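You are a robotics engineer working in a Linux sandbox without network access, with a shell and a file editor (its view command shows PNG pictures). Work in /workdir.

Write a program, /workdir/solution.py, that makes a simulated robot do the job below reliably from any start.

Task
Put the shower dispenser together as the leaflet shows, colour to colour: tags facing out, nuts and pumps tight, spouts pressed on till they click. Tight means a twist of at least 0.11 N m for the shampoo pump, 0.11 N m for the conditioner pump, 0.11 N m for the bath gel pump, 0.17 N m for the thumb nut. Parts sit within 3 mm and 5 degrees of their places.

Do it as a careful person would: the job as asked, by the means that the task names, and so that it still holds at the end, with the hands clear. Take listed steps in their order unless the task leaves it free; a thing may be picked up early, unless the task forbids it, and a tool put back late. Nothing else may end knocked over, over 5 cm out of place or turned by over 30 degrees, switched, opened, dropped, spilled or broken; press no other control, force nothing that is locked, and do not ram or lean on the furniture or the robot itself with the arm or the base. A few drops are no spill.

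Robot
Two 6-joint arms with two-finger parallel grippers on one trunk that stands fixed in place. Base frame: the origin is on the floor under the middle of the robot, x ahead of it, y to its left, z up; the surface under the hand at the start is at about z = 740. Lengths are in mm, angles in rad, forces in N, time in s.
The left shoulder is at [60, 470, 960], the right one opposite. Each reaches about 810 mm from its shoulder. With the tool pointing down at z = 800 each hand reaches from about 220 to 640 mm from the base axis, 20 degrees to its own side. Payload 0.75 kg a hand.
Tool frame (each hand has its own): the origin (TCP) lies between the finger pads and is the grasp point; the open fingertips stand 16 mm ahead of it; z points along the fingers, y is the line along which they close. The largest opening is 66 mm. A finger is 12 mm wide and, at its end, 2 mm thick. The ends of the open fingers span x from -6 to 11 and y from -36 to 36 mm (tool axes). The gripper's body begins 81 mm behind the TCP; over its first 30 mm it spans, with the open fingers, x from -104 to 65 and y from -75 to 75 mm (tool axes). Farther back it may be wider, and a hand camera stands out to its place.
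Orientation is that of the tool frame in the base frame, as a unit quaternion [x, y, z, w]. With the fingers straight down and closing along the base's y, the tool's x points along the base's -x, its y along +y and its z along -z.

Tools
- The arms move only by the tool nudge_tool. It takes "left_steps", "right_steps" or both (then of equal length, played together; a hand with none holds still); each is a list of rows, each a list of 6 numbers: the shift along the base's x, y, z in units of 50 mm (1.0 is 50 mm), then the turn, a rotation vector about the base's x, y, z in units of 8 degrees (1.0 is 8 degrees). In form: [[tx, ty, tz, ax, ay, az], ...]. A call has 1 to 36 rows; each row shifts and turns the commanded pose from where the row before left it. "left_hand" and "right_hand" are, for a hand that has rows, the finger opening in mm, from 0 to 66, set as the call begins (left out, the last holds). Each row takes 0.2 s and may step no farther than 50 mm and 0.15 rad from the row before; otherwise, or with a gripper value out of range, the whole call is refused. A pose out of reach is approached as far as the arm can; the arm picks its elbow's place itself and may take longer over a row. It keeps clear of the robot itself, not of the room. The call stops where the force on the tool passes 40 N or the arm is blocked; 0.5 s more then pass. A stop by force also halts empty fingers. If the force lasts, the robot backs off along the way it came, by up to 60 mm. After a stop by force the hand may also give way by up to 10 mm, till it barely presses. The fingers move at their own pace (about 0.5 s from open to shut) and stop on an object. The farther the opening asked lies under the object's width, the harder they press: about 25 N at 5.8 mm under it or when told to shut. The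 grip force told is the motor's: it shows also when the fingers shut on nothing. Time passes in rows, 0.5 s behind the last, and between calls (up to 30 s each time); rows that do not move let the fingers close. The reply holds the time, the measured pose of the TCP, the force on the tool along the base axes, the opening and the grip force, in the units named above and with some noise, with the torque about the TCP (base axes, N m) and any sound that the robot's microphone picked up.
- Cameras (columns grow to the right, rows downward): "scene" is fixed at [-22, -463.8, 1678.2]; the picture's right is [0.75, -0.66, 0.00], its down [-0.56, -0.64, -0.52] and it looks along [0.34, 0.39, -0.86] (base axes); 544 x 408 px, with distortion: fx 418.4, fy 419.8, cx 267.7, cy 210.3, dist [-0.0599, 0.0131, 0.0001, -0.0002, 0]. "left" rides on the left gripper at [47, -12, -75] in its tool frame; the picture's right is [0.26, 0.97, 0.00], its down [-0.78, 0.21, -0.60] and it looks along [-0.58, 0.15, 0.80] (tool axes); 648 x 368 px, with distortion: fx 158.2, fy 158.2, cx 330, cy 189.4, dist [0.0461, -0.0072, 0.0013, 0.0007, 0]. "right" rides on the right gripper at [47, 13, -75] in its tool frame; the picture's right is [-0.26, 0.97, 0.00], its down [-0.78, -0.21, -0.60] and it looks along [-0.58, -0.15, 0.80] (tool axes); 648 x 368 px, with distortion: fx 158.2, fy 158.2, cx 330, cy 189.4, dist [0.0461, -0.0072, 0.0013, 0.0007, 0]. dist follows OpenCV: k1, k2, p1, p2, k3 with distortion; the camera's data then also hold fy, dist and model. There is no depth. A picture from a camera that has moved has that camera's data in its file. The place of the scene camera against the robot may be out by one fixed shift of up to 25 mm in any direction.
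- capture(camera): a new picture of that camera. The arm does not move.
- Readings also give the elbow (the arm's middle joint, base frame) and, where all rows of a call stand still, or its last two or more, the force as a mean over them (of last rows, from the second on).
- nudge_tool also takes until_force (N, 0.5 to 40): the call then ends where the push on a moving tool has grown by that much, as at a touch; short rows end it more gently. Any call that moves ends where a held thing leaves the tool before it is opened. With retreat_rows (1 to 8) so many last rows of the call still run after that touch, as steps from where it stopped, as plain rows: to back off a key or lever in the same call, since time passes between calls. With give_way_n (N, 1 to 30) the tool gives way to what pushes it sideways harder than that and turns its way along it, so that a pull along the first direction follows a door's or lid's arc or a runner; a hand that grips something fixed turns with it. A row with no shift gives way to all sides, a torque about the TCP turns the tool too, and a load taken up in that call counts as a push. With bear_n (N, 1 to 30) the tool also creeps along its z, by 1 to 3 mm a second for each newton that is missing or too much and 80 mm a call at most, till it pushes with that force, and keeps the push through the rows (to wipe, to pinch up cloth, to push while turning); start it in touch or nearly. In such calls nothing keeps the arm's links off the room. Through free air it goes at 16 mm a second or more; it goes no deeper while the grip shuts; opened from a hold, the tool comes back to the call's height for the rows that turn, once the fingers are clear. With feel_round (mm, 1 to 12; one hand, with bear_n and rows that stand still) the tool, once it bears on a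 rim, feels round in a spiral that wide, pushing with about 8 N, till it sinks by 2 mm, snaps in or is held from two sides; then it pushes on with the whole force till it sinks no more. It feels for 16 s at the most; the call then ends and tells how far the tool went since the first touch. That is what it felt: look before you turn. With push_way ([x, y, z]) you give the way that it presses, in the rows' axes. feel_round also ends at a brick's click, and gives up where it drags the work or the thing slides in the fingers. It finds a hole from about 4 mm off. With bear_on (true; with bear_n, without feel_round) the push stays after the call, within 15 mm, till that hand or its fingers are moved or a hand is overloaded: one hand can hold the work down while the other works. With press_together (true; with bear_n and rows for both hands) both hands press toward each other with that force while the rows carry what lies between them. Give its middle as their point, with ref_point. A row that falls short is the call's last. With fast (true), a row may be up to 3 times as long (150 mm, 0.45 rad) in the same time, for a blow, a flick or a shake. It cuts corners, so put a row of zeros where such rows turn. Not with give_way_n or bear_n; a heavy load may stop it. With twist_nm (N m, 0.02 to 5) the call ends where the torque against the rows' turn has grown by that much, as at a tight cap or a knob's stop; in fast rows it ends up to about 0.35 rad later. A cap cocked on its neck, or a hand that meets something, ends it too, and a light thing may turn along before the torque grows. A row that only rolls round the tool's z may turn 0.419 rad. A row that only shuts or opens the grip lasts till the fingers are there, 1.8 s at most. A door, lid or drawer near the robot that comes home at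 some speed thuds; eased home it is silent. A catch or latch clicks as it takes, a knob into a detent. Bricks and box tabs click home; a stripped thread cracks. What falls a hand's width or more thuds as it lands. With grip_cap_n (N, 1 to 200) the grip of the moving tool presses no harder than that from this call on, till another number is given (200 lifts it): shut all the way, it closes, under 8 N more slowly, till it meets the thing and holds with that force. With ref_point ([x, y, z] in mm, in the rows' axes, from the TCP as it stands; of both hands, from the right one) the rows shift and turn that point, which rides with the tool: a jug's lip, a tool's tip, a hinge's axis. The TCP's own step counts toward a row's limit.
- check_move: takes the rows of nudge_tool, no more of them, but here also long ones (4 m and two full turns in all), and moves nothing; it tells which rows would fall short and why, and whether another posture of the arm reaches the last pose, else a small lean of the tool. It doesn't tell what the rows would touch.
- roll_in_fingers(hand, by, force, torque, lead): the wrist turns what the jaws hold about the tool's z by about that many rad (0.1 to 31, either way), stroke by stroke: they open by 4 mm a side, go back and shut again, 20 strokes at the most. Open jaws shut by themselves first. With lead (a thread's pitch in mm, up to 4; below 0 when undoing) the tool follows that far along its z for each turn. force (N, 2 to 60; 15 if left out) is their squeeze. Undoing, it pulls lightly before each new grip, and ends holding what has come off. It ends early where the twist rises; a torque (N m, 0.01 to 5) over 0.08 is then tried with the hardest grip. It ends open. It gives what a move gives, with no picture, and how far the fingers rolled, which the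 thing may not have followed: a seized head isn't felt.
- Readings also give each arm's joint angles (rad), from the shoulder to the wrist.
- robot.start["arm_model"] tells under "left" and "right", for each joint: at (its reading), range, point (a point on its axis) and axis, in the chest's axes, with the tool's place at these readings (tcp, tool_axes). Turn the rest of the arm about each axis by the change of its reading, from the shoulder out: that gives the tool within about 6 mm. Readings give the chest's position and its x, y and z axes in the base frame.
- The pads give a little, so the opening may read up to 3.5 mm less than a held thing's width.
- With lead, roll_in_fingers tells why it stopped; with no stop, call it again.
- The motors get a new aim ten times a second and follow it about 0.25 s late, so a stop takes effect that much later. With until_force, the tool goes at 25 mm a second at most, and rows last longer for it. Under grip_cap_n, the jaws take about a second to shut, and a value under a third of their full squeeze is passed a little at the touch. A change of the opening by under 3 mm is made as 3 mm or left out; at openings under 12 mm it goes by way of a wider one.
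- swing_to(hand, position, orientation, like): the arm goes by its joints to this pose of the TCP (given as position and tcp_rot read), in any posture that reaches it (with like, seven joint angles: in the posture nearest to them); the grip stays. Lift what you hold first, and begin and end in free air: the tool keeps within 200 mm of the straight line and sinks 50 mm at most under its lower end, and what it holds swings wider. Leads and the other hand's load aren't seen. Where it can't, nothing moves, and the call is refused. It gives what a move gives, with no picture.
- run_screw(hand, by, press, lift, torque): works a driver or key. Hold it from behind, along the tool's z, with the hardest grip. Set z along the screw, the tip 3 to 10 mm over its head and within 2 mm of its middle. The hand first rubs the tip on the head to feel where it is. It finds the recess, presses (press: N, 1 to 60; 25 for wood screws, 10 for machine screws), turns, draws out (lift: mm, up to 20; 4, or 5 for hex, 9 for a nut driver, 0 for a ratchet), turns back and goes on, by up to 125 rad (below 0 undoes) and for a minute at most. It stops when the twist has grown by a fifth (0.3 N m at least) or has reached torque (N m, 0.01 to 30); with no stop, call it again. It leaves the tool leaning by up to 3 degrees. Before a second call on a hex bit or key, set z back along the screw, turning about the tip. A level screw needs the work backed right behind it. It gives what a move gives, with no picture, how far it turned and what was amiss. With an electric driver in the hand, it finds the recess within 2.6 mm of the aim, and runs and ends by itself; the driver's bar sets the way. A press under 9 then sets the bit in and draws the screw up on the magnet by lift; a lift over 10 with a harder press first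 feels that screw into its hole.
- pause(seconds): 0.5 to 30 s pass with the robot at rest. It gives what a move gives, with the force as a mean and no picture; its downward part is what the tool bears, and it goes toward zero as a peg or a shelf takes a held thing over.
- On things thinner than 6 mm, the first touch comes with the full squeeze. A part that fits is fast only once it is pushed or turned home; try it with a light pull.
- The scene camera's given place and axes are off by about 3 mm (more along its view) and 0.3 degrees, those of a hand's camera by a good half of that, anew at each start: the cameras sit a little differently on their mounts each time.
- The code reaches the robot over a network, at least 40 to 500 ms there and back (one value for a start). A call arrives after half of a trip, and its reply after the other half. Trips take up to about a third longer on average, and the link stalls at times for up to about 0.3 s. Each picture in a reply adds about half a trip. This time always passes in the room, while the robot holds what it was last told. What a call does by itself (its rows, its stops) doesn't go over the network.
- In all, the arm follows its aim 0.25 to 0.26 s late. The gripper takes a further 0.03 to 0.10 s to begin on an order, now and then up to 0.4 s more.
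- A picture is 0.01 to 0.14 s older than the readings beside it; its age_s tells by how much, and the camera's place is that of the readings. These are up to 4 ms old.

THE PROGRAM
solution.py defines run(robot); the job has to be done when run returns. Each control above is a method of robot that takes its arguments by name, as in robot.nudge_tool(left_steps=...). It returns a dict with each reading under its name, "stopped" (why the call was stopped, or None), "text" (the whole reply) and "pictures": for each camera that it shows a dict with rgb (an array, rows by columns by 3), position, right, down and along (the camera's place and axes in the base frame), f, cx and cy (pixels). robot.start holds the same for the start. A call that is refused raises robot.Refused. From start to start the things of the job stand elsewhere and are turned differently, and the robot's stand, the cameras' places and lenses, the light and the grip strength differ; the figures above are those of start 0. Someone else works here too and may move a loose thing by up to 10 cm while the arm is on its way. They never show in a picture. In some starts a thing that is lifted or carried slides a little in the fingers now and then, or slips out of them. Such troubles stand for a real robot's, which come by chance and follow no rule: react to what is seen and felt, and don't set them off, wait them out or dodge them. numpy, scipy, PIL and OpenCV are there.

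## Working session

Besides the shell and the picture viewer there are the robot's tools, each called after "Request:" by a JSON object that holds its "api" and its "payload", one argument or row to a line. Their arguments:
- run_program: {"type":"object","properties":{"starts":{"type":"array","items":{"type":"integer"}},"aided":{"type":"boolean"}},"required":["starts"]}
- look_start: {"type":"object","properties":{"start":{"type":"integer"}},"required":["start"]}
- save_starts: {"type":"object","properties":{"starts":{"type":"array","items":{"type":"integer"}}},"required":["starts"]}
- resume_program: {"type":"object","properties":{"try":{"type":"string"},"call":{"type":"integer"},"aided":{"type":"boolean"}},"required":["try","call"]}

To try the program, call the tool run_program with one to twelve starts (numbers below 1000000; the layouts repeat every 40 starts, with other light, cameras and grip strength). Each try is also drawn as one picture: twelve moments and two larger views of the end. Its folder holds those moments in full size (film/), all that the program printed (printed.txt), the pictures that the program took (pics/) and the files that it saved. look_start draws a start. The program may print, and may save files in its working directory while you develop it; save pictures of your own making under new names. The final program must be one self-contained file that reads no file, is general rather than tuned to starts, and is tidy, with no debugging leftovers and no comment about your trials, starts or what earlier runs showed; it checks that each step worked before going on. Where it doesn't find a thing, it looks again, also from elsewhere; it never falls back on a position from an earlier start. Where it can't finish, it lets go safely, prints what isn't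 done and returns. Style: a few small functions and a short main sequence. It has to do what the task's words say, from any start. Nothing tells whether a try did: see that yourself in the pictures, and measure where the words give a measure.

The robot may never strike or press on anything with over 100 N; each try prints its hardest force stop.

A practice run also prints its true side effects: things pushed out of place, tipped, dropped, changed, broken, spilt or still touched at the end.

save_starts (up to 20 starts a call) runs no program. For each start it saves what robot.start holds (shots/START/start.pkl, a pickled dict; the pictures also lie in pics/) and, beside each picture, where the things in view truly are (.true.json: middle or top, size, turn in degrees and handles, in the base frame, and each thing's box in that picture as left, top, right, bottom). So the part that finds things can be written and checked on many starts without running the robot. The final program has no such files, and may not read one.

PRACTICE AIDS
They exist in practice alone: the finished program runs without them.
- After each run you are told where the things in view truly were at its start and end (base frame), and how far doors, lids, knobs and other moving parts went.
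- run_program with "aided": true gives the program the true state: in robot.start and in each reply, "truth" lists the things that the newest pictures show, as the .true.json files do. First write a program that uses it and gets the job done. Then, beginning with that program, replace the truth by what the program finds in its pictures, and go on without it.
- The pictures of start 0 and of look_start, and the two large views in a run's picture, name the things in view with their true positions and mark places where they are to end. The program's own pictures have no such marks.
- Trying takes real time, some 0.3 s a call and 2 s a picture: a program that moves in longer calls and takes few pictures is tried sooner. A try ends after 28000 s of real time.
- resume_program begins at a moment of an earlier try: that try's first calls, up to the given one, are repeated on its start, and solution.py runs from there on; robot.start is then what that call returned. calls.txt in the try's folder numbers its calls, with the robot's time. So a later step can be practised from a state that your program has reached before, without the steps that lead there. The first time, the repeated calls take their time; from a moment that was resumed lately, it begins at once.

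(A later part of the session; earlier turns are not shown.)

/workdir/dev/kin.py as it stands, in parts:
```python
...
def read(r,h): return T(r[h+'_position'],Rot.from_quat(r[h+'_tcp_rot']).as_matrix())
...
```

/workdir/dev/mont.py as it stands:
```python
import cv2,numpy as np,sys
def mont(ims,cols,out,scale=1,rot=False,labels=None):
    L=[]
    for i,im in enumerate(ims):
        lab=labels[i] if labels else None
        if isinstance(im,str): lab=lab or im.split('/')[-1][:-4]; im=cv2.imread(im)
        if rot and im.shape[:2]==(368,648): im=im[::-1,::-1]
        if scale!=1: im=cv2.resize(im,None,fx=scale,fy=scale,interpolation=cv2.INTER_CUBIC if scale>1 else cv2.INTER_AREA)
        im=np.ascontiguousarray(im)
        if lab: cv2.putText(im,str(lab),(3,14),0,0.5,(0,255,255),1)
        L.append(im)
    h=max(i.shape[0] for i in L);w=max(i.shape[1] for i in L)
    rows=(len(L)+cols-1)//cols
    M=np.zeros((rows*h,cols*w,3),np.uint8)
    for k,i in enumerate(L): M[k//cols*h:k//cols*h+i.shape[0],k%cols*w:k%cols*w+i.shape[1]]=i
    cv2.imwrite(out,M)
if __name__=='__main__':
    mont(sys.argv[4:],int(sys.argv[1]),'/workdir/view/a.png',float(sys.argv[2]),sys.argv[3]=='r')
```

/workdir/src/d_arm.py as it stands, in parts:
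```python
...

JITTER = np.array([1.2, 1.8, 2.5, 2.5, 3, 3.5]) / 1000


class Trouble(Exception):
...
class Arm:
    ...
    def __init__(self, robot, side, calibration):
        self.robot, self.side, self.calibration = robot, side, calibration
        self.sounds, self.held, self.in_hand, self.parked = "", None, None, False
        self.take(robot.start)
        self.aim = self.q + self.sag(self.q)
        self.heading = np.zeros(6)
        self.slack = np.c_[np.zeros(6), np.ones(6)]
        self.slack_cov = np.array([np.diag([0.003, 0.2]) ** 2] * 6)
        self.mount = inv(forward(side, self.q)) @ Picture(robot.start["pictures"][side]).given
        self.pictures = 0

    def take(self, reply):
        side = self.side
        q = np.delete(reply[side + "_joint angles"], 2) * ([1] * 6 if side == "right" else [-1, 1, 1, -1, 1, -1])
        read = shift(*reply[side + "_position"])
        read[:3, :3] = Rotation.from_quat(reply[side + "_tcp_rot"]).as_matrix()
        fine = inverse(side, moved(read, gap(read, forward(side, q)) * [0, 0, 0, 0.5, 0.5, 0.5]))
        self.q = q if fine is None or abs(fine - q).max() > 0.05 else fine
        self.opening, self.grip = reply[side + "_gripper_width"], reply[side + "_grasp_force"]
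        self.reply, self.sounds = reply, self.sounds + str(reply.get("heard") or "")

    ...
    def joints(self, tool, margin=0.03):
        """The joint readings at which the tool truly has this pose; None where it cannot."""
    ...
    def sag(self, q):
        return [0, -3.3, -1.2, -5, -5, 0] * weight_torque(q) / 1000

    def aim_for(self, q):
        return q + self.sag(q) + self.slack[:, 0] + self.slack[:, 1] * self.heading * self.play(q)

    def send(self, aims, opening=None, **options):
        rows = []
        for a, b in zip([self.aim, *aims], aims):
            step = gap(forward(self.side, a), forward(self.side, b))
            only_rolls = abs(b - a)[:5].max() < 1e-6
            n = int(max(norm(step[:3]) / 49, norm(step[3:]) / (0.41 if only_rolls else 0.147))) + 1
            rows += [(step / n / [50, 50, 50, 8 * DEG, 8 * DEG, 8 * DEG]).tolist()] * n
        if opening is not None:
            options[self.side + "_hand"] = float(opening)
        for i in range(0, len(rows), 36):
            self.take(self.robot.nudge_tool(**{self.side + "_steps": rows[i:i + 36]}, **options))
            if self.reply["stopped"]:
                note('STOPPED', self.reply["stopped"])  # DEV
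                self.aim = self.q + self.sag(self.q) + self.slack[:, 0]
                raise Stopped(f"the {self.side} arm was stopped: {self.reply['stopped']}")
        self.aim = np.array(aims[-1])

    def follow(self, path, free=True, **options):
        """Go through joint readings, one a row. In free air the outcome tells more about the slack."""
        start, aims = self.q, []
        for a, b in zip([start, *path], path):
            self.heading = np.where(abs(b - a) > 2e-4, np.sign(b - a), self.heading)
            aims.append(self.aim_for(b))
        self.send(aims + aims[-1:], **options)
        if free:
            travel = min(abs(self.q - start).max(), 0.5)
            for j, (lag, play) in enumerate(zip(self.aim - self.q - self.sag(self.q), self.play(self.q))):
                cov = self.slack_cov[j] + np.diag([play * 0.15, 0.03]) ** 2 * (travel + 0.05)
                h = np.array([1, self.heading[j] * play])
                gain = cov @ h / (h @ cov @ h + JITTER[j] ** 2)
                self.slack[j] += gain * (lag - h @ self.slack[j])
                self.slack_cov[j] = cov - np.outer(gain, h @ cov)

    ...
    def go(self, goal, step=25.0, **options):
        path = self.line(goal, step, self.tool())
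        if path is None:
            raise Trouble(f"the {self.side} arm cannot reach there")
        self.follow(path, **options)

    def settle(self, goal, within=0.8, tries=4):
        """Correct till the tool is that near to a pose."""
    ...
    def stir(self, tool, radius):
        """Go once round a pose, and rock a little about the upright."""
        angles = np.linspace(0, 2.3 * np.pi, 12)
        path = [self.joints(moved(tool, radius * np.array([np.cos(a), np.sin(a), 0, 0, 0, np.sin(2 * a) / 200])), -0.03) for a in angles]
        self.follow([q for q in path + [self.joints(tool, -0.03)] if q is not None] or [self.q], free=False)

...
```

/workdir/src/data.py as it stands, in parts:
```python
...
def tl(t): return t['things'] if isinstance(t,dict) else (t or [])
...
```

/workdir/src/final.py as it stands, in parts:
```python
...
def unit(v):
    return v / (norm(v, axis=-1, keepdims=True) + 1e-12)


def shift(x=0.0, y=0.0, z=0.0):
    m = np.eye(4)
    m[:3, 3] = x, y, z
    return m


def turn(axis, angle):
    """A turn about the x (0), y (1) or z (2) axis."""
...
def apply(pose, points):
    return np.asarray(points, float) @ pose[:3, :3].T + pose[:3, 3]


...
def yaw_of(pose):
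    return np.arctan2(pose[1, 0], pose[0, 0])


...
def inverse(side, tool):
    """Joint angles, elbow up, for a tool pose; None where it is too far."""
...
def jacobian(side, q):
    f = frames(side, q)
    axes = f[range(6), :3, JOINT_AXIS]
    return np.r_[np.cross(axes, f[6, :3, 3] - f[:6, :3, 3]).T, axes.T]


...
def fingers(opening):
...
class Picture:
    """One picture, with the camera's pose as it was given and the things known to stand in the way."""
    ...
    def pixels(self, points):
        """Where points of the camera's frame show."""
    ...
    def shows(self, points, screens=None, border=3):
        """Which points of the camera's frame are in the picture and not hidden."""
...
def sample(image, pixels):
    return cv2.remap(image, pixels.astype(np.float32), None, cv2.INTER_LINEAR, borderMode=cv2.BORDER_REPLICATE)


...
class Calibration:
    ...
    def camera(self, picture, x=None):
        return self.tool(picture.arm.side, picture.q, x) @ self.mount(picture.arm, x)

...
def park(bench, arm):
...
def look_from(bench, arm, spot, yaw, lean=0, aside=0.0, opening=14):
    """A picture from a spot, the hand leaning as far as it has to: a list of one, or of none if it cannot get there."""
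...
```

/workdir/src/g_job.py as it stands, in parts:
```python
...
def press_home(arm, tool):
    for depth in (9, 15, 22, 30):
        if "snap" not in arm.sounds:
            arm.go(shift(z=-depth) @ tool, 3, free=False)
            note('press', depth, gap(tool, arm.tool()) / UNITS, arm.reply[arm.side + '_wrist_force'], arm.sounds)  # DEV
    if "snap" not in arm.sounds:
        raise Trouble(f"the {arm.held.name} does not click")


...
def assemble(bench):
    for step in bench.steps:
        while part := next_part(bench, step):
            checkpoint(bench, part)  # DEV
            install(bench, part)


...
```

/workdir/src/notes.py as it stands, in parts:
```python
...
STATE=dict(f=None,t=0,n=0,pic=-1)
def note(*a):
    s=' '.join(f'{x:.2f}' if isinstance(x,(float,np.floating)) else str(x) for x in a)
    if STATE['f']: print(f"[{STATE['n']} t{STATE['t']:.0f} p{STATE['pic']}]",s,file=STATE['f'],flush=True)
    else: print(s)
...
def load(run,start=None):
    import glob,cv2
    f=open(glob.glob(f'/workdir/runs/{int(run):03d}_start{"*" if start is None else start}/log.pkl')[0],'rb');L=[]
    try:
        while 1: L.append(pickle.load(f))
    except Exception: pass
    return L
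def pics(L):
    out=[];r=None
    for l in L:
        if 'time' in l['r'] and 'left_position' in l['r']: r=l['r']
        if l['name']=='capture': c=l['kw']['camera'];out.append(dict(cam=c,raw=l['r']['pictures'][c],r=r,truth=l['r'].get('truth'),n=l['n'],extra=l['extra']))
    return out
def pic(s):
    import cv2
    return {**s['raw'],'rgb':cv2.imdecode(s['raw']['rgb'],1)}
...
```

View /workdir/view/a.png

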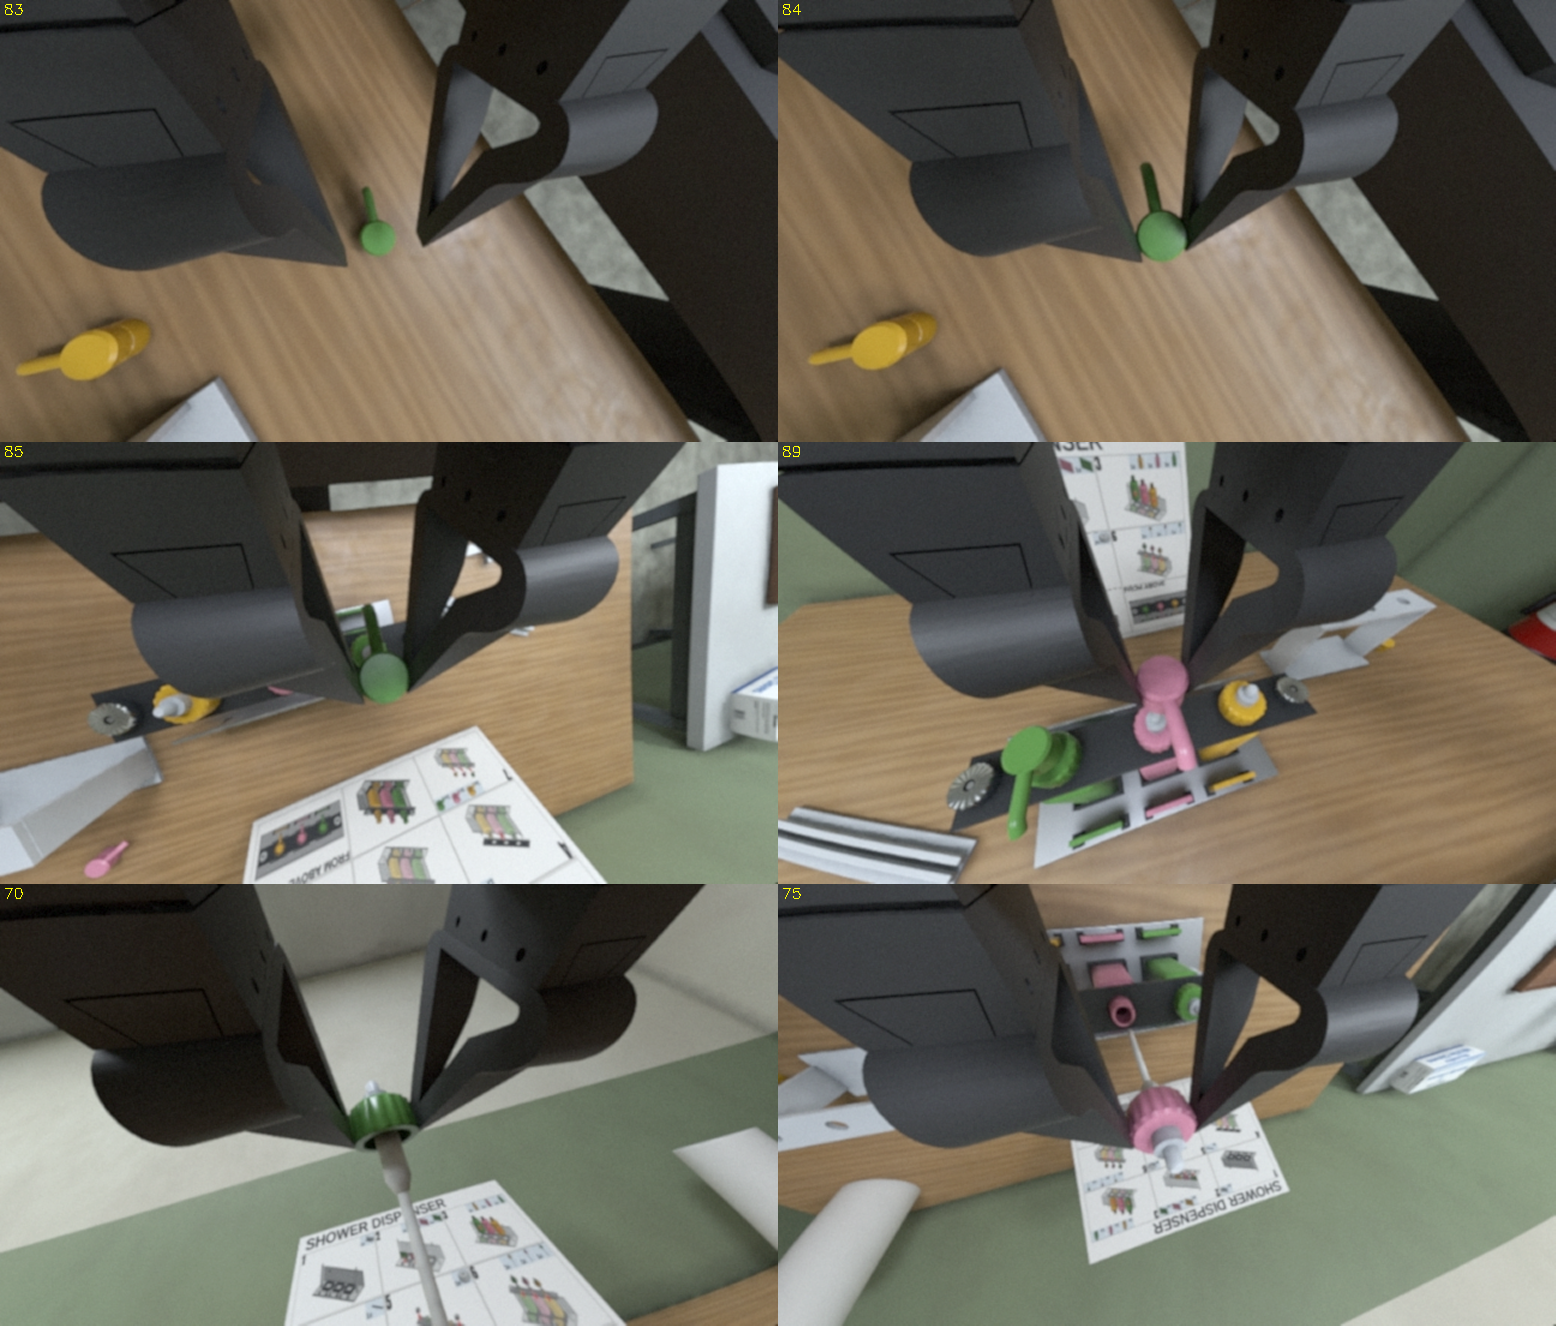

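```bash
cd /workdir/src; python3 - <<'E'
s=open('d_arm.py').read()
s=s.replace('''JITTER = np.array([1.2, 1.8, 2.5, 2.5, 3, 3.5]) / 1000
''','''JITTER = np.array([1.2, 1.8, 2.5, 2.5, 3, 3.5]) / 1000
STIFFNESS = np.array([43, 265, 227, 78, 37, 10.4]) * 1000
''')
s=s.replace('''                self.aim = self.q + self.sag(self.q) + self.slack[:, 0]
''','''                self.start_anew()
''')
s=s.replace('''        self.aim = self.q + self.sag(self.q)
        self.heading = np.zeros(6)
        self.slack = np.c_[np.zeros(6), np.ones(6)]
        self.slack_cov = np.array([np.diag([0.003, 0.2]) ** 2] * 6)
''','''        self.slack, self.slack_cov = np.ones((6, 2)), np.array([np.diag([0, 0.2]) ** 2] * 6)
        self.start_anew()
''')
s=s.replace('''    def take(self, reply):''','''    def start_anew(self):
        """The robot has made the measured pose its commanded one."""
        self.aim, self.heading, self.slack[:, 0] = self.q + self.sag(self.q), np.zeros(6), 0
        self.slack_cov[:, 0, 0] += 0.003 ** 2
        self.bare_slack = self.slack.copy()

    def take(self, reply):''')
s=s.replace('''    def follow(self, path, free=True, **options):
        """Go through joint readings, one a row. In free air the outcome tells more about the slack."""
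        start, aims = self.q, []
        for a, b in zip([start, *path], path):
            self.heading = np.where(abs(b - a) > 2e-4, np.sign(b - a), self.heading)
            aims.append(self.aim_for(b))
        self.send(aims + aims[-1:], **options)
        if free:
''','''    def follow(self, path, push=None, **options):
        """Go through joint readings, one a row: in touch with a push (N), or in free air, which tells more about the slack."""
        start, aims = self.q, []
        for a, b, force in zip([start, *path], path, np.broadcast_to(0 if push is None else push, (len(path), 3))):
            self.heading = np.where(abs(b - a) > 2e-4, np.sign(b - a), self.heading)
            aims.append(self.aim_for(b) + force @ jacobian(self.side, b)[:3] / STIFFNESS)
        self.send(aims + aims[-1:], **options)
        if push is None:
''')
s=s.replace("or [self.q], free=False)","or [self.q], 0)")
open('d_arm.py','w').write(s)
s=open('g_job.py').read()
s=s.replace('free=False','push=0')
open('g_job.py','w').write(s)
E
cat > exp.py <<'E'
import g_job,pickle,os,notes,json
from g_job import *
def run(robot):
    cfg=json.load(open('/workdir/src/cfg.json'))
    if cfg.get('hook'): __import__(cfg['hook'])
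    if robot.start['time']>1:
        bench,H=pickle.load(open(cfg['ck'],'rb'));bench.robot=robot;notes.STATE['n']=int(cfg['ck'].split('_')[-1][:-4])
        if H is not None: notes.STATE['H']=H
        for a in bench.arms: a.robot=robot
        try: g_job.assemble(bench)
        except Trouble as t: note('END',t)
        for a in bench.arms: park(bench,a)
    else: g_job.run(robot)
E
cat > hook1.py <<'E'
import g_job
from g_job import *
def pass_ledge(arm,tool,ledge):
    tool=shift(6,6,0)@tool
    arm.go(shift(z=ledge + 6) @ tool, 15)
    arm.settle(shift(z=ledge + 5) @ tool, 0.6, 6)
    low=shift(z=ledge-1.5)@tool
    def rep(*a): note(*a,gap(tool,arm.tool())/UNITS,arm.reply[arm.side+'_wrist_force'])
    J=jacobian(arm.side,arm.q)[:3];note('C',J/STIFFNESS@J.T)
    arm.go(low,3,push=0);rep('touch')
    q=arm.joints(low)
    for f in (3,8,14,3):
        arm.follow([q],-f*UP);rep('push',f)
    for r,d,N in ((2,0,3),(2,1,3),(2,2,3),(2,1,1)):
        for a in np.arange(9)*np.pi/4:
            p=[arm.joints(shift(r*np.cos(b),r*np.sin(b))@low) for b in (a-.4,a)]
            arm.heading=np.sign(p[1]-p[0]);F=np.array([-d*np.sin(a),d*np.cos(a),-N])
            arm.send([arm.aim_for(p[1])+F@jacobian(arm.side,p[1])[:3]/STIFFNESS]);rep(r,d,N,np.array([r*np.cos(a),r*np.sin(a)]))
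    raise SystemError
g_job.pass_ledge=pass_ledge
E
echo '{"ck":"/workdir/runs/033_start3/ck_129.pkl","hook":"hook1"}' > cfg.json
```

```text
(no output)
```

Request:
{"api": "resume_program", "payload": {
  "try": "033_start3",
  "call": 129,
  "aided": true
}}

```text
start 3: the program ran to its end; ended at 270 s after 54 calls; force stops 0; side effects: dp bottle yellow is still touched; picture: runs/034_start3/film.png
truly, at the start (base frame, mm): dispenser holder middle [392.0, -30.0, 809.0], turned -88.0 degrees; shampoo refill middle [534.0, 307.0, 809.0], turned -105.0 degrees; shampoo tag middle [416.0, 359.0, 762.0], turned -112.0 degrees; conditioner refill middle [553.0, -21.0, 809.0], turned 81.0 degrees; conditioner tag middle [358.0, 215.0, 762.0], turned -112.0 degrees; bath gel refill middle [528.0, 154.0, 809.0], turned 64.0 degrees; bath gel tag middle [387.0, 287.0, 762.0], turned -112.0 degrees; lock plate middle [276.0, 266.0, 755.0], turned -85.0 degrees; shampoo pump middle [554.0, -160.0, 751.0], turned -162.0 degrees; shampoo spout middle [314.0, -464.0, 750.0], turned -21.0 degrees; conditioner pump middle [320.0, -212.0, 754.0], turned -38.0 degrees; conditioner spout middle [601.0, -341.0, 750.0], turned -151.0 degrees; bath gel pump middle [399.0, -525.0, 751.0], turned 158.0 degrees; bath gel spout middle [494.0, -493.0, 750.0], turned 67.0 degrees; thumb nut middle [284.0, 42.0, 746.0], turned -151.0 degrees; thumb nut middle [381.0, -224.0, 746.0], turned -113.0 degrees
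truly, at the end (base frame, mm): dispenser holder middle [392.0, -30.0, 809.0], turned -88.0 degrees; shampoo refill middle [534.0, 307.0, 809.0], turned -105.0 degrees; shampoo tag middle [343.0, 43.0, 765.0], turned -88.0 degrees; conditioner refill middle [553.0, -21.0, 809.0], turned 81.0 degrees; conditioner tag middle [345.0, -32.0, 765.0], turned -88.0 degrees; bath gel refill middle [402.0, -102.0, 828.0], turned 92.0 degrees; bath gel tag middle [349.0, -108.0, 765.0], turned -88.0 degrees; lock plate middle [276.0, 266.0, 755.0], turned -85.0 degrees; shampoo pump middle [554.0, -160.0, 751.0], turned -162.0 degrees; shampoo spout middle [314.0, -464.0, 750.0], turned -21.0 degrees; conditioner pump middle [320.0, -212.0, 754.0], turned -38.0 degrees; conditioner spout middle [601.0, -341.0, 750.0], turned -151.0 degrees; bath gel pump middle [399.0, -525.0, 751.0], turned 158.0 degrees; bath gel spout middle [494.0, -493.0, 750.0], turned 67.0 degrees; thumb nut middle [284.0, 42.0, 746.0], turned -151.0 degrees; thumb nut middle [381.0, -224.0, 746.0], turned -113.0 degrees
```

```bash
cd /workdir/runs; cut -c1-150 $(ls -d 0* | tail -1)/notes.txt | head -70
```

```text
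[129 t204 p-1] ===== bath gel refill real 159
[129 t204 p-1] chose bath gel refill left 2.68 46 [ 395.61 -105.32  748.  ] 32.00
[131 t209 p0] locate bath gel refill 0.66 124 [ 1.85 -2.02 -3.11 -0.32  0.22 -0.37] TRUE [1.  1.  2.3] yaw -1 tilt 0
[133 t213 p0] settle 0 [-0.06 -0.26 -0.97  0.39  0.31  0.45]
[134 t215 p0] grasp 46 45.50 23.70 [-0.13 -0.1  -0.83 -0.13 -0.25  0.61]
[137 t218 p1] in hand bath gel refill 0.74 240 [ 0.03 -0.23  0.46  0.45  2.19 -0.33]
[139 t222 p2] in hand bath gel refill 0.83 266 [ 0.19  0.03 -0.31  0.08 -0.22  0.21]
[139 t222 p2] holder unseen 0.91 73 80
[139 t222 p2] hover TRUE [ 1.1 -1.  -0.1] yaw -0 tilt 1
[142 t227 p2] settle 2 [-0.24 -0.31  0.76 -0.1  -0.18 -0.1 ]
[142 t227 p2] C [[ 8.27  4.14  0.58]
 [ 4.14  3.36 -0.78]
 [ 0.58 -0.78  2.55]]
[143 t229 p2] touch [ 0.14 -1.42 20.42 -0.37 -0.   -0.27] [0.4, 1.0, 4.1]
[144 t230 p2] push 3 [-0.41 -1.21 20.55 -0.08 -0.25  0.08] [8.4, -12.0, -1.3]
[145 t231 p2] push 8 [-0.55  0.2  20.34 -0.13  0.15 -0.24] [2.8, -3.8, 11.4]
[146 t232 p2] push 14 [-0.74  0.6  20.34 -0.02  0.19 -0.28] [-1.2, 1.6, 12.7]
[147 t233 p2] push 3 [-0.61  0.21 20.35  0.11  0.22  0.18] [-6.5, 9.5, 3.0]
[148 t234 p2] 2 0 3 [2. 0.] [ 1.19  0.61 20.74  0.11  0.19  0.11] [-0.5, -1.4, -3.0]
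[149 t235 p2] 2 0 3 [1.41 1.41] [ 1.68  1.8  20.74  0.09  0.17  0.03] [7.3, -9.8, 0.5]
[150 t236 p2] 2 0 3 [0. 2.] [ 0.87  2.59 20.95  0.09  0.15  0.15] [8.3, -10.3, 0.9]
[151 t238 p2] 2 0 3 [-1.41  1.41] [ 0.66  2.78 20.95  0.03  0.1   0.27] [7.5, -9.8, 0.2]
[152 t238 p2] 2 0 3 [-2.  0.] [-0.    2.2  20.76  0.28 -0.06  0.07] [-5.9, 8.9, 3.2]
[153 t239 p2] 2 0 3 [-1.41 -1.41] [ 0.1   1.91 20.66  0.3  -0.05  0.06] [-5.5, 9.3, 4.2]
[154 t240 p2] 2 0 3 [-0. -2.] [ 0.62  0.34 20.25  0.37  0.25  0.01] [-6.7, 8.7, 2.8]
[155 t241 p2] 2 0 3 [ 1.41 -1.41] [ 0.93 -0.66 19.95  0.37  0.36  0.12] [-7.0, 9.1, 3.7]
[156 t242 p2] 2 0 3 [ 2. -0.] [ 0.88 -0.49 20.03  0.01  0.33  0.04] [7.0, -9.5, 0.5]
[157 t243 p2] 2 1 3 [2. 0.] [ 2.85  1.27 20.23 -0.21  0.4   0.41] [6.7, -10.6, -0.1]
[158 t244 p2] 2 1 3 [1.41 1.41] [ 1.66  2.8  20.14  0.09  0.32 -0.18] [9.1, -10.6, 0.8]
[159 t245 p2] 2 1 3 [0. 2.] [-6.05 -0.27 20.16  0.05  0.32 -0.73] [7.9, -8.4, 0.8]
[160 t246 p2] 2 1 3 [-1.41  1.41] [-6.84 -0.86 20.16  0.1   0.25 -0.8 ] [2.8, -4.4, -3.3]
[161 t247 p2] 2 1 3 [-2.  0.] [-8.6  -3.03 19.97  0.26  0.45 -0.31] [-6.5, 10.0, 2.4]
[162 t248 p2] 2 1 3 [-1.41 -1.41] [-6.03 -4.35 18.64 -0.02  0.69 -0.21] [-6.1, 4.0, 1.6]
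[163 t250 p2] 2 1 3 [-0. -2.] [-3.93 -4.45 18.04 -0.02  0.74 -0.01] [-10.1, 7.4, 1.5]
[164 t251 p2] 2 1 3 [ 1.41 -1.41] [-3.63 -4.35 18.13 -0.06  0.81  0.08] [-11.5, 5.6, 1.7]
[165 t252 p2] 2 1 3 [ 2. -0.] [-3.34 -2.35 18.93 -0.03  1.05  0.04] [5.2, -12.8, -0.5]
[166 t253 p2] 2 2 3 [2. 0.] [-2.75 -1.46 19.23 -0.07  1.14  0.12] [2.6, -12.0, -0.6]
[167 t254 p2] 2 2 3 [1.41 1.41] [-4.06 -0.67 19.24 -0.06  0.63 -0.41] [7.3, -12.3, -0.6]
[168 t255 p2] 2 2 3 [0. 2.] [-7.81 -2.03 19.37  0.35  0.04 -1.26] [5.1, -1.8, 0.3]
[169 t256 p2] 2 2 3 [-1.41  1.41] [-8.98 -2.43 19.29  0.53 -0.51 -1.44] [7.5, -3.4, -1.2]
[170 t257 p2] 2 2 3 [-2.  0.] [-8.49 -3.84 19.37  0.29 -0.31 -1.21] [-3.9, 7.8, 1.3]
[171 t258 p2] 2 2 3 [-1.41 -1.41] [-4.04 -2.42 12.57  0.57  0.69 -0.07] [-7.6, 8.0, -1.7]
[172 t259 p2] 2 2 3 [-0. -2.] [-3.03 -2.   12.76  0.62  1.37  0.41] [-7.0, -0.2, 1.5]
[173 t260 p2] 2 2 3 [ 1.41 -1.41] [-1.25 -0.6  12.65  0.56  2.06  0.61] [-12.2, 3.8, -1.0]
[174 t261 p2] 2 2 3 [ 2. -0.] [-1.78  1.    9.96  0.72  1.82  0.3 ] [3.5, -12.0, -5.8]
[175 t262 p2] 2 1 1 [2. 0.] [-1.88  1.1  10.07  0.75  1.87  0.37] [4.3, -10.0, -5.4]
[176 t263 p2] 2 1 1 [1.41 1.41] [-2.78  1.09 10.88  0.72  1.27 -0.  ] [7.2, -10.6, -5.1]
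[177 t264 p2] 2 1 1 [0. 2.] [-5.25  0.38 12.5   0.73  0.46 -0.31] [9.4, -10.6, -3.8]
[178 t265 p2] 2 1 1 [-1.41  1.41] [-5.54  0.28 12.6   0.82  0.33 -0.4 ] [8.3, -8.8, -4.1]
[179 t266 p2] 2 1 1 [-2.  0.] [-5.74  0.07 12.6   0.77  0.27 -0.29] [-5.0, 8.4, -1.7]
[180 t267 p2] 2 1 1 [-1.41 -1.41] [-4.14 -0.63 12.59  0.7   0.5   0.04] [-9.0, 11.6, -2.4]
[181 t268 p2] 2 1 1 [-0. -2.] [-2.49 -1.38 12.88  0.92  1.27  0.25] [-11.4, 10.5, -2.6]
[182 t269 p2] 2 1 1 [ 1.41 -1.41] [-2.31 -2.1  13.16  0.66  1.22  0.33] [-12.0, 8.3, -1.8]
[183 t270 p2] 2 1 1 [ 2. -0.] [-1.86 -1.11 11.16  0.55  1.41  0.24] [3.2, -9.4, -4.6]
[183 t270 p2] Traceback (most recent call last):
  File "solution.py", line 5, in run
    try: exp.run(notes.Logged(robot))
         ~~~~~~~^^^^^^^^^^^^^^^^^^^^^
  File "/workdir/src/exp.py", line 10, in run
    try: g_job.assemble(bench)
         ~~~~~~~~~~~~~~^^^^^^^
  File "/workdir/src/g_job.py", line 304, in assemble
    install(bench, part)
    ~~~~~~~^^^^^^^^^^^^^
  File "/workdir/src/g_job.py", line 277, in install
    arm = bring(bench, part) if part.seat is None else None
          ~~~~~^^^^^^^^^^^^^
  File "/workdir/src/g_job.py", line 255, in bring
    put_in(bench, put.arm, put.pose)
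    ~~~~~~^^^^^^^^^^^^^^^^^^^^^^^^^^
```

```bash
cd /workdir/src; cat > t_tag.py <<'E'
from data import *
from mont import mont
import pickle,g_job
b,_=pickle.load(open('../runs/033_start3/ck_55.pkl','rb'))
S=notes.pics(notes.load(33,3));ims=[];lab=[]
for k in (19,20,21,22,23,24,25,26,30,34):
    s=S[k];p=Picture(notes.pic(s));p.arm=[a for a in b.arms if a.side==s['cam']][0];p.q=inverse(s['cam'],p.given@inv(p.arm.mount));C=b.calibration.camera(p)
    p.screens=[(fingers(round(s['r'][s['cam']+'_gripper_width'])),inv(p.arm.mount))]
    for t in b.steps[0]:
        g=np.stack(np.meshgrid(np.arange(-30,30,.25),[0],np.arange(38,-4,-.25),indexing='ij'),-1)[:,0].transpose(1,0,2)
        e=(inv(t.pose)@C)[:3,3]-[0,0,17];g[...,1]=2*np.sign(e[1])
        P=apply(inv(C)@t.pose,g)
        if p.shows(P[::20,::20].reshape(-1,3)).mean()>.8: ims.append(sample(p.rgb[...,::-1].copy(),p.pixels(P)));lab.append(f'{k} d{norm(e):.0f} y{unit(e)[1]:.2f}')
mont(ims,6,'/workdir/view/a.png',1,True,lab)
E
python3 t_tag.py
```

```text
(no output)
```

View /workdir/view/a.png

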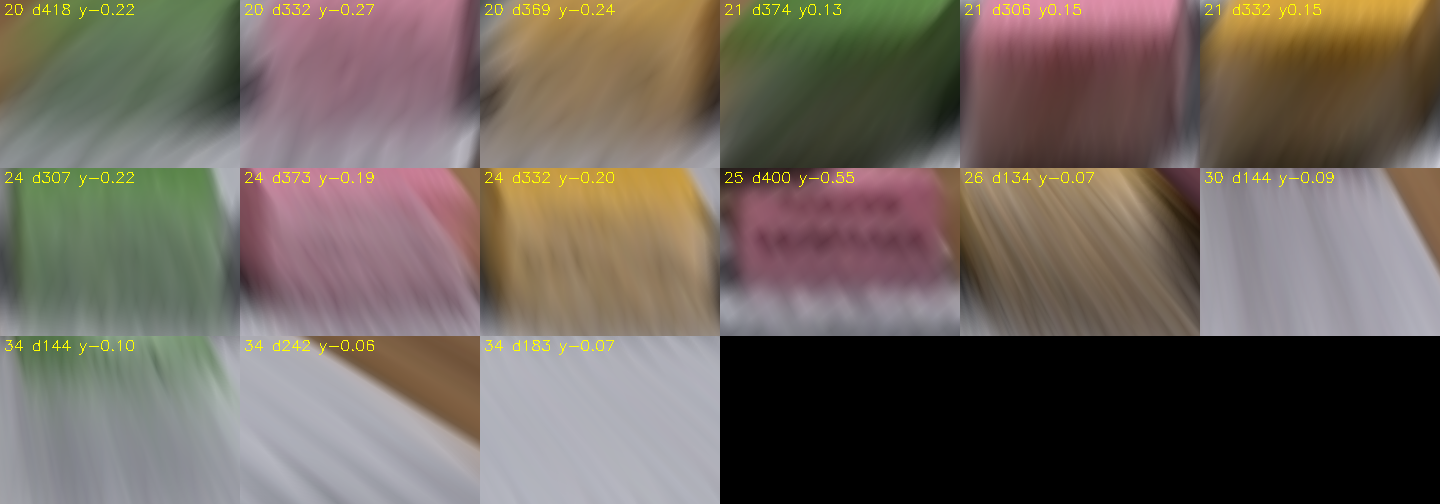

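```bash
cd /workdir/src; cat > hook1.py <<'E'
import g_job,pickle
from g_job import *
def assemble(bench):
    arm=bench.arms[0];out=[]
    for s in (1,-1):
        for t in bench.steps[0]:
            yaw=yaw_of(t.pose@turn(2,s*np.pi/2))
            for p in look_from(bench,arm,apply(t.pose,(0,-45*s,85)),yaw,opening=66):
                out.append((p.rgb,p.focal,p.centre,p.dist,bench.calibration.camera(p),t.pose,t.name,s));note(t.name,s)
    pickle.dump(out,open('/workdir/view/tagviews.pkl','wb'))
    raise SystemError
g_job.assemble=assemble
E
echo '{"ck":"/workdir/runs/033_start3/ck_55.pkl","hook":"hook1"}' > cfg.json
```

```text
(no output)
```

Request:
{"api": "resume_program", "payload": {
  "try": "033_start3",
  "call": 55,
  "aided": true
}}

```text
start 3: the program ran to its end; ended at 105 s after 8 calls; force stops 0; side effects: none; picture: runs/035_start3/film.png
truly, at the start (base frame, mm): dispenser holder middle [392.0, -30.0, 809.0], turned -88.0 degrees; shampoo refill middle [534.0, 307.0, 809.0], turned -105.0 degrees; shampoo tag middle [416.0, 359.0, 762.0], turned -112.0 degrees; conditioner refill middle [553.0, -21.0, 809.0], turned 81.0 degrees; conditioner tag middle [358.0, 215.0, 762.0], turned -112.0 degrees; bath gel refill middle [528.0, 154.0, 809.0], turned 64.0 degrees; bath gel tag middle [387.0, 287.0, 762.0], turned -112.0 degrees; lock plate middle [276.0, 266.0, 755.0], turned -85.0 degrees; shampoo pump middle [554.0, -160.0, 751.0], turned -162.0 degrees; shampoo spout middle [314.0, -464.0, 750.0], turned -21.0 degrees; conditioner pump middle [320.0, -212.0, 754.0], turned -38.0 degrees; conditioner spout middle [601.0, -341.0, 750.0], turned -151.0 degrees; bath gel pump middle [399.0, -525.0, 751.0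], turned 158.0 degrees; bath gel spout middle [494.0, -493.0, 750.0], turned 67.0 degrees; thumb nut middle [284.0, 42.0, 746.0], turned -151.0 degrees; thumb nut middle [381.0, -224.0, 746.0], turned -113.0 degrees
truly, at the end (base frame, mm): dispenser holder middle [392.0, -30.0, 809.0], turned -88.0 degrees; shampoo refill middle [534.0, 307.0, 809.0], turned -105.0 degrees; shampoo tag middle [416.0, 359.0, 762.0], turned -112.0 degrees; conditioner refill middle [553.0, -21.0, 809.0], turned 81.0 degrees; conditioner tag middle [358.0, 215.0, 762.0], turned -112.0 degrees; bath gel refill middle [528.0, 154.0, 809.0], turned 64.0 degrees; lock plate middle [276.0, 266.0, 755.0], turned -85.0 degrees; shampoo pump middle [554.0, -160.0, 751.0], turned -162.0 degrees; shampoo spout middle [314.0, -464.0, 750.0], turned -21.0 degrees; conditioner pump middle [320.0, -212.0, 754.0], turned -38.0 degrees; conditioner spout middle [601.0, -341.0, 750.0], turned -151.0 degrees; bath gel pump middle [399.0, -525.0, 751.0], turned 158.0 degrees; bath gel spout middle [494.0, -493.0, 750.0], turned 67.0 degrees; thumb nut middle [284.0, 42.0, 746.0], turned -151.0 degrees; thumb nut middle [381.0, -224.0, 746.0], turned -113.0 degrees; tag stand middle [387.0, 287.0, 747.0], turned -112.0 degrees
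```

```bash
cd /workdir/src; head -8 ../runs/035_start3/notes.txt; cat > t_tag.py <<'E'
from data import *
from mont import mont
ims=[];full=[]
for rgb,f,c,d,C,T,name,s in pickle.load(open('/workdir/view/tagviews.pkl','rb')):
    p=Picture.__new__(Picture);p.rgb,p.focal,p.centre,p.dist=rgb,f,c,d
    g=np.stack(np.meshgrid(np.arange(-30,30,.125),[-2*s],np.arange(38,-4,-.125),indexing='ij'),-1)[:,0].transpose(1,0,2)
    ims.append(sample(rgb[...,::-1].copy(),p.pixels(apply(inv(C)@T,g))));full.append(cv2.resize(rgb[:,61:587,::-1],(480,336)))
mont(ims+full[:9-len(ims)],3,'/workdir/view/a.png',1,True,list('123456789'))
E
python3 t_tag.py
```

```text
[57 t94 p0] shampoo tag 1
[59 t96 p1] conditioner tag 1
[61 t98 p2] bath gel tag 1
[63 t105 p3] conditioner tag -1
[63 t105 p3] Traceback (most recent call last):
  File "solution.py", line 5, in run
    try: exp.run(notes.Logged(robot))
         ~~~~~~~^^^^^^^^^^^^^^^^^^^^^
```

View /workdir/view/a.png

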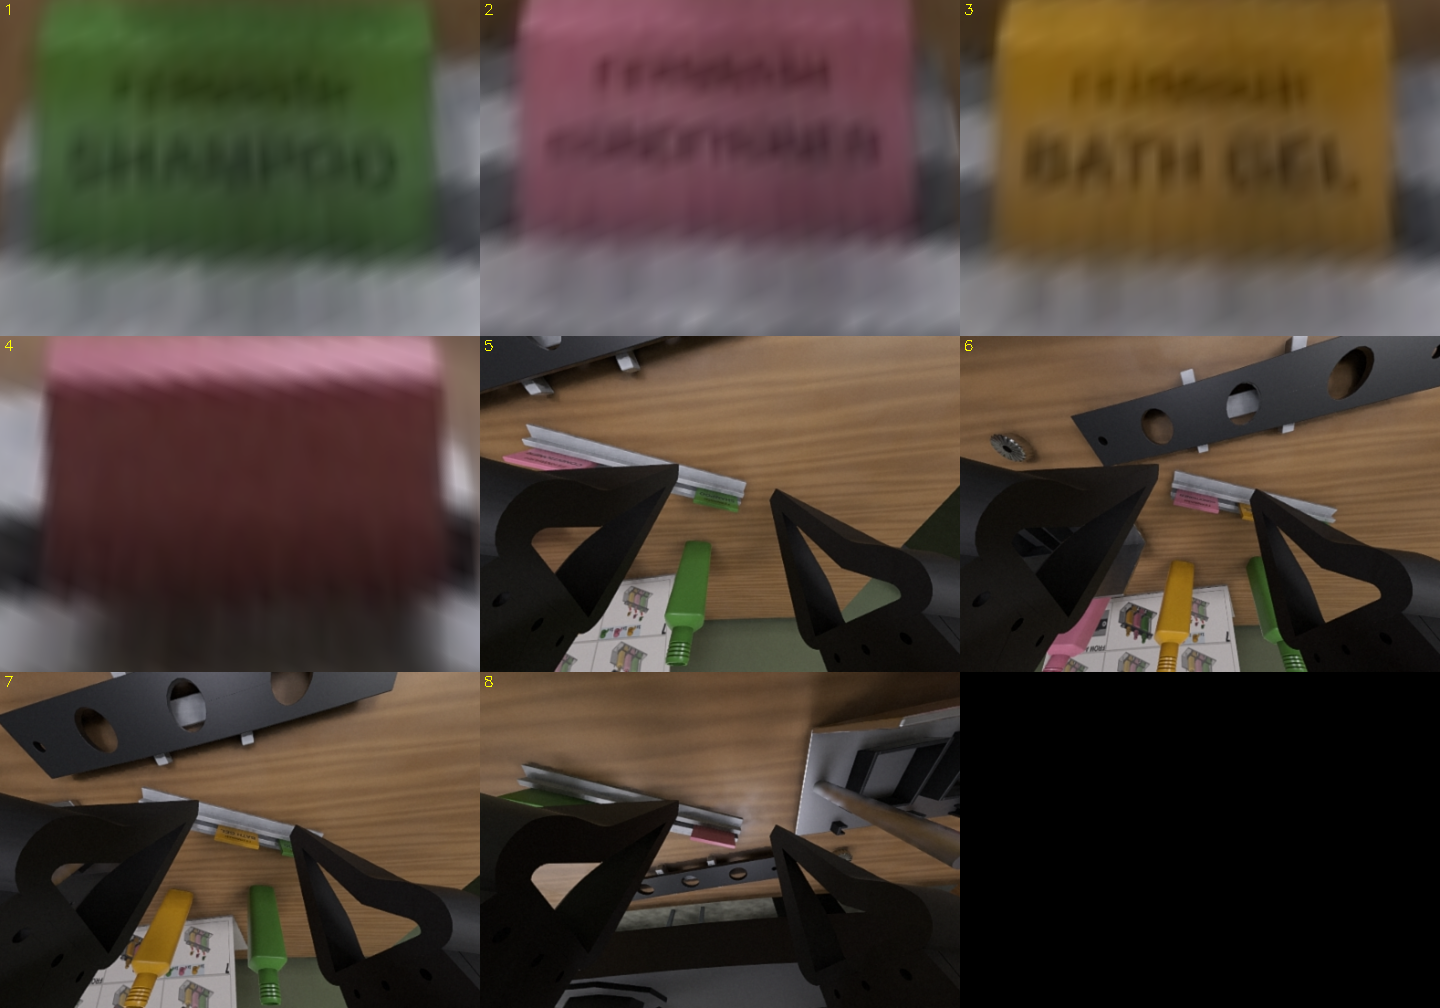

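```bash
cd /workdir/src; python3 - <<'E'
from data import *
L=notes.load(33,3)
for a,b,name in ((619,651,'shampoo spout'),(692,711,'bath gel spout'),(212,221,'lock plate')):
    last=None
    for l in L[a:b+1]:
        for t in tl(l['r'].get('truth')):
            if t['name']==name:
                s=(t['centre'],t['yaw'],t['tilt'])
                if s!=last: print(l['n'],l['name'][:3],l['r'].get('time'),*s,l['r'].get('right_gripper_width'))
                last=s
E
```

```text
619 nud 1275.7 [315.0, -465.0, 750.0] -21.0 0 39.9
624 nud 1281.7 [321.0, -466.0, 751.0] -21.0 2 22.8
625 nud 1282.8 [325.0, -466.0, 757.0] -22.0 4 22.8
626 nud 1284.4 [314.0, -466.0, 796.0] -22.0 1 22.8
627 cap None [315.0, -466.0, 797.0] -21.0 1 None
628 nud 1293.2 [464.0, -123.0, 939.0] -153.0 24 22.8
629 nud 1296.4 [384.0, 39.0, 967.0] -92.0 13 22.8
631 nud 1298.8 [383.0, 41.0, 925.0] -92.0 13 22.8
632 nud 1300.0 [383.0, 42.0, 922.0] -91.0 13 22.8
633 nud 1301.2 [382.0, 42.0, 919.0] -91.0 12 22.8
634 nud 1302.3 [381.0, 42.0, 921.0] -91.0 12 22.8
635 nud 1303.6 [381.0, 44.0, 923.0] -91.0 12 22.8
636 nud 1304.8 [381.0, 42.0, 918.0] -91.0 12 22.8
637 nud 1306.0 [381.0, 42.0, 919.0] -91.0 12 22.8
638 nud 1307.8 [384.0, 43.0, 917.0] -91.0 13 22.8
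639 nud 1311.4 [383.0, 43.0, 917.0] -91.0 11 22.8
640 nud 1315.0 [382.0, 45.0, 917.0] -91.0 11 22.8
641 nud 1318.7 [381.0, 45.0, 917.0] -91.0 11 22.8
642 nud 1322.3 [382.0, 44.0, 917.0] -91.0 10 22.8
643 nud 1325.9 [381.0, 43.0, 909.0] -92.0 6 22.8
644 nud 1327.3 [381.0, 43.0, 909.0] -91.0 6 22.8
645 nud 1329.1 [381.0, 43.0, 909.0] -91.0 4 22.8
646 nud 1331.3 [383.0, 44.0, 909.0] -92.0 2 22.4
647 nud 1333.9 [384.0, 45.0, 910.0] -91.0 2 22.4
648 nud 1336.9 [383.0, 46.0, 909.0] -92.0 1 22.0
649 nud 1338.3 [380.0, 45.0, 908.0] -92.0 0 33.9
692 cap None [386.0, -108.0, 954.0] -90.0 1 None
693 nud 1411.5 [388.0, -108.0, 924.0] -90.0 1 22.8
694 nud 1412.6 [387.0, -108.0, 922.0] -89.0 1 22.8
696 nud 1415.0 [387.0, -107.0, 922.0] -89.0 1 22.8
698 nud 1417.5 [387.0, -108.0, 922.0] -89.0 1 22.8
699 nud 1418.7 [386.0, -108.0, 922.0] -89.0 1 22.8
700 nud 1420.5 [389.0, -106.0, 919.0] -89.0 3 22.8
701 nud 1424.2 [388.0, -106.0, 919.0] -89.0 8 22.8
702 nud 1427.8 [388.0, -107.0, 920.0] -89.0 10 22.8
703 nud 1431.3 [386.0, -107.0, 913.0] -89.0 10 22.8
704 nud 1432.7 [388.0, -107.0, 913.0] -88.0 9 22.8
705 nud 1434.5 [389.0, -105.0, 911.0] -89.0 9 22.8
706 nud 1436.7 [388.0, -105.0, 911.0] -90.0 8 22.4
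707 nud 1439.3 [387.0, -104.0, 909.0] -90.0 3 21.7
708 nud 1440.5 [384.0, -105.0, 908.0] -91.0 0 33.2
709 nud 1442.3 [384.0, -104.0, 908.0] -91.0 0 33.2
212 nud 352.0 [276.0, 266.0, 755.0] -85.0 0 56.7
214 nud 354.9 [277.0, 266.0, 755.0] -85.0 0 56.7
215 nud 356.1 [276.0, 268.0, 759.0] -85.0 0 56.7
216 nud 357.7 [274.0, 265.0, 794.0] -85.0 0 56.7
218 nud 360.5 [277.0, 266.0, 755.0] -92.0 0 56.7
```

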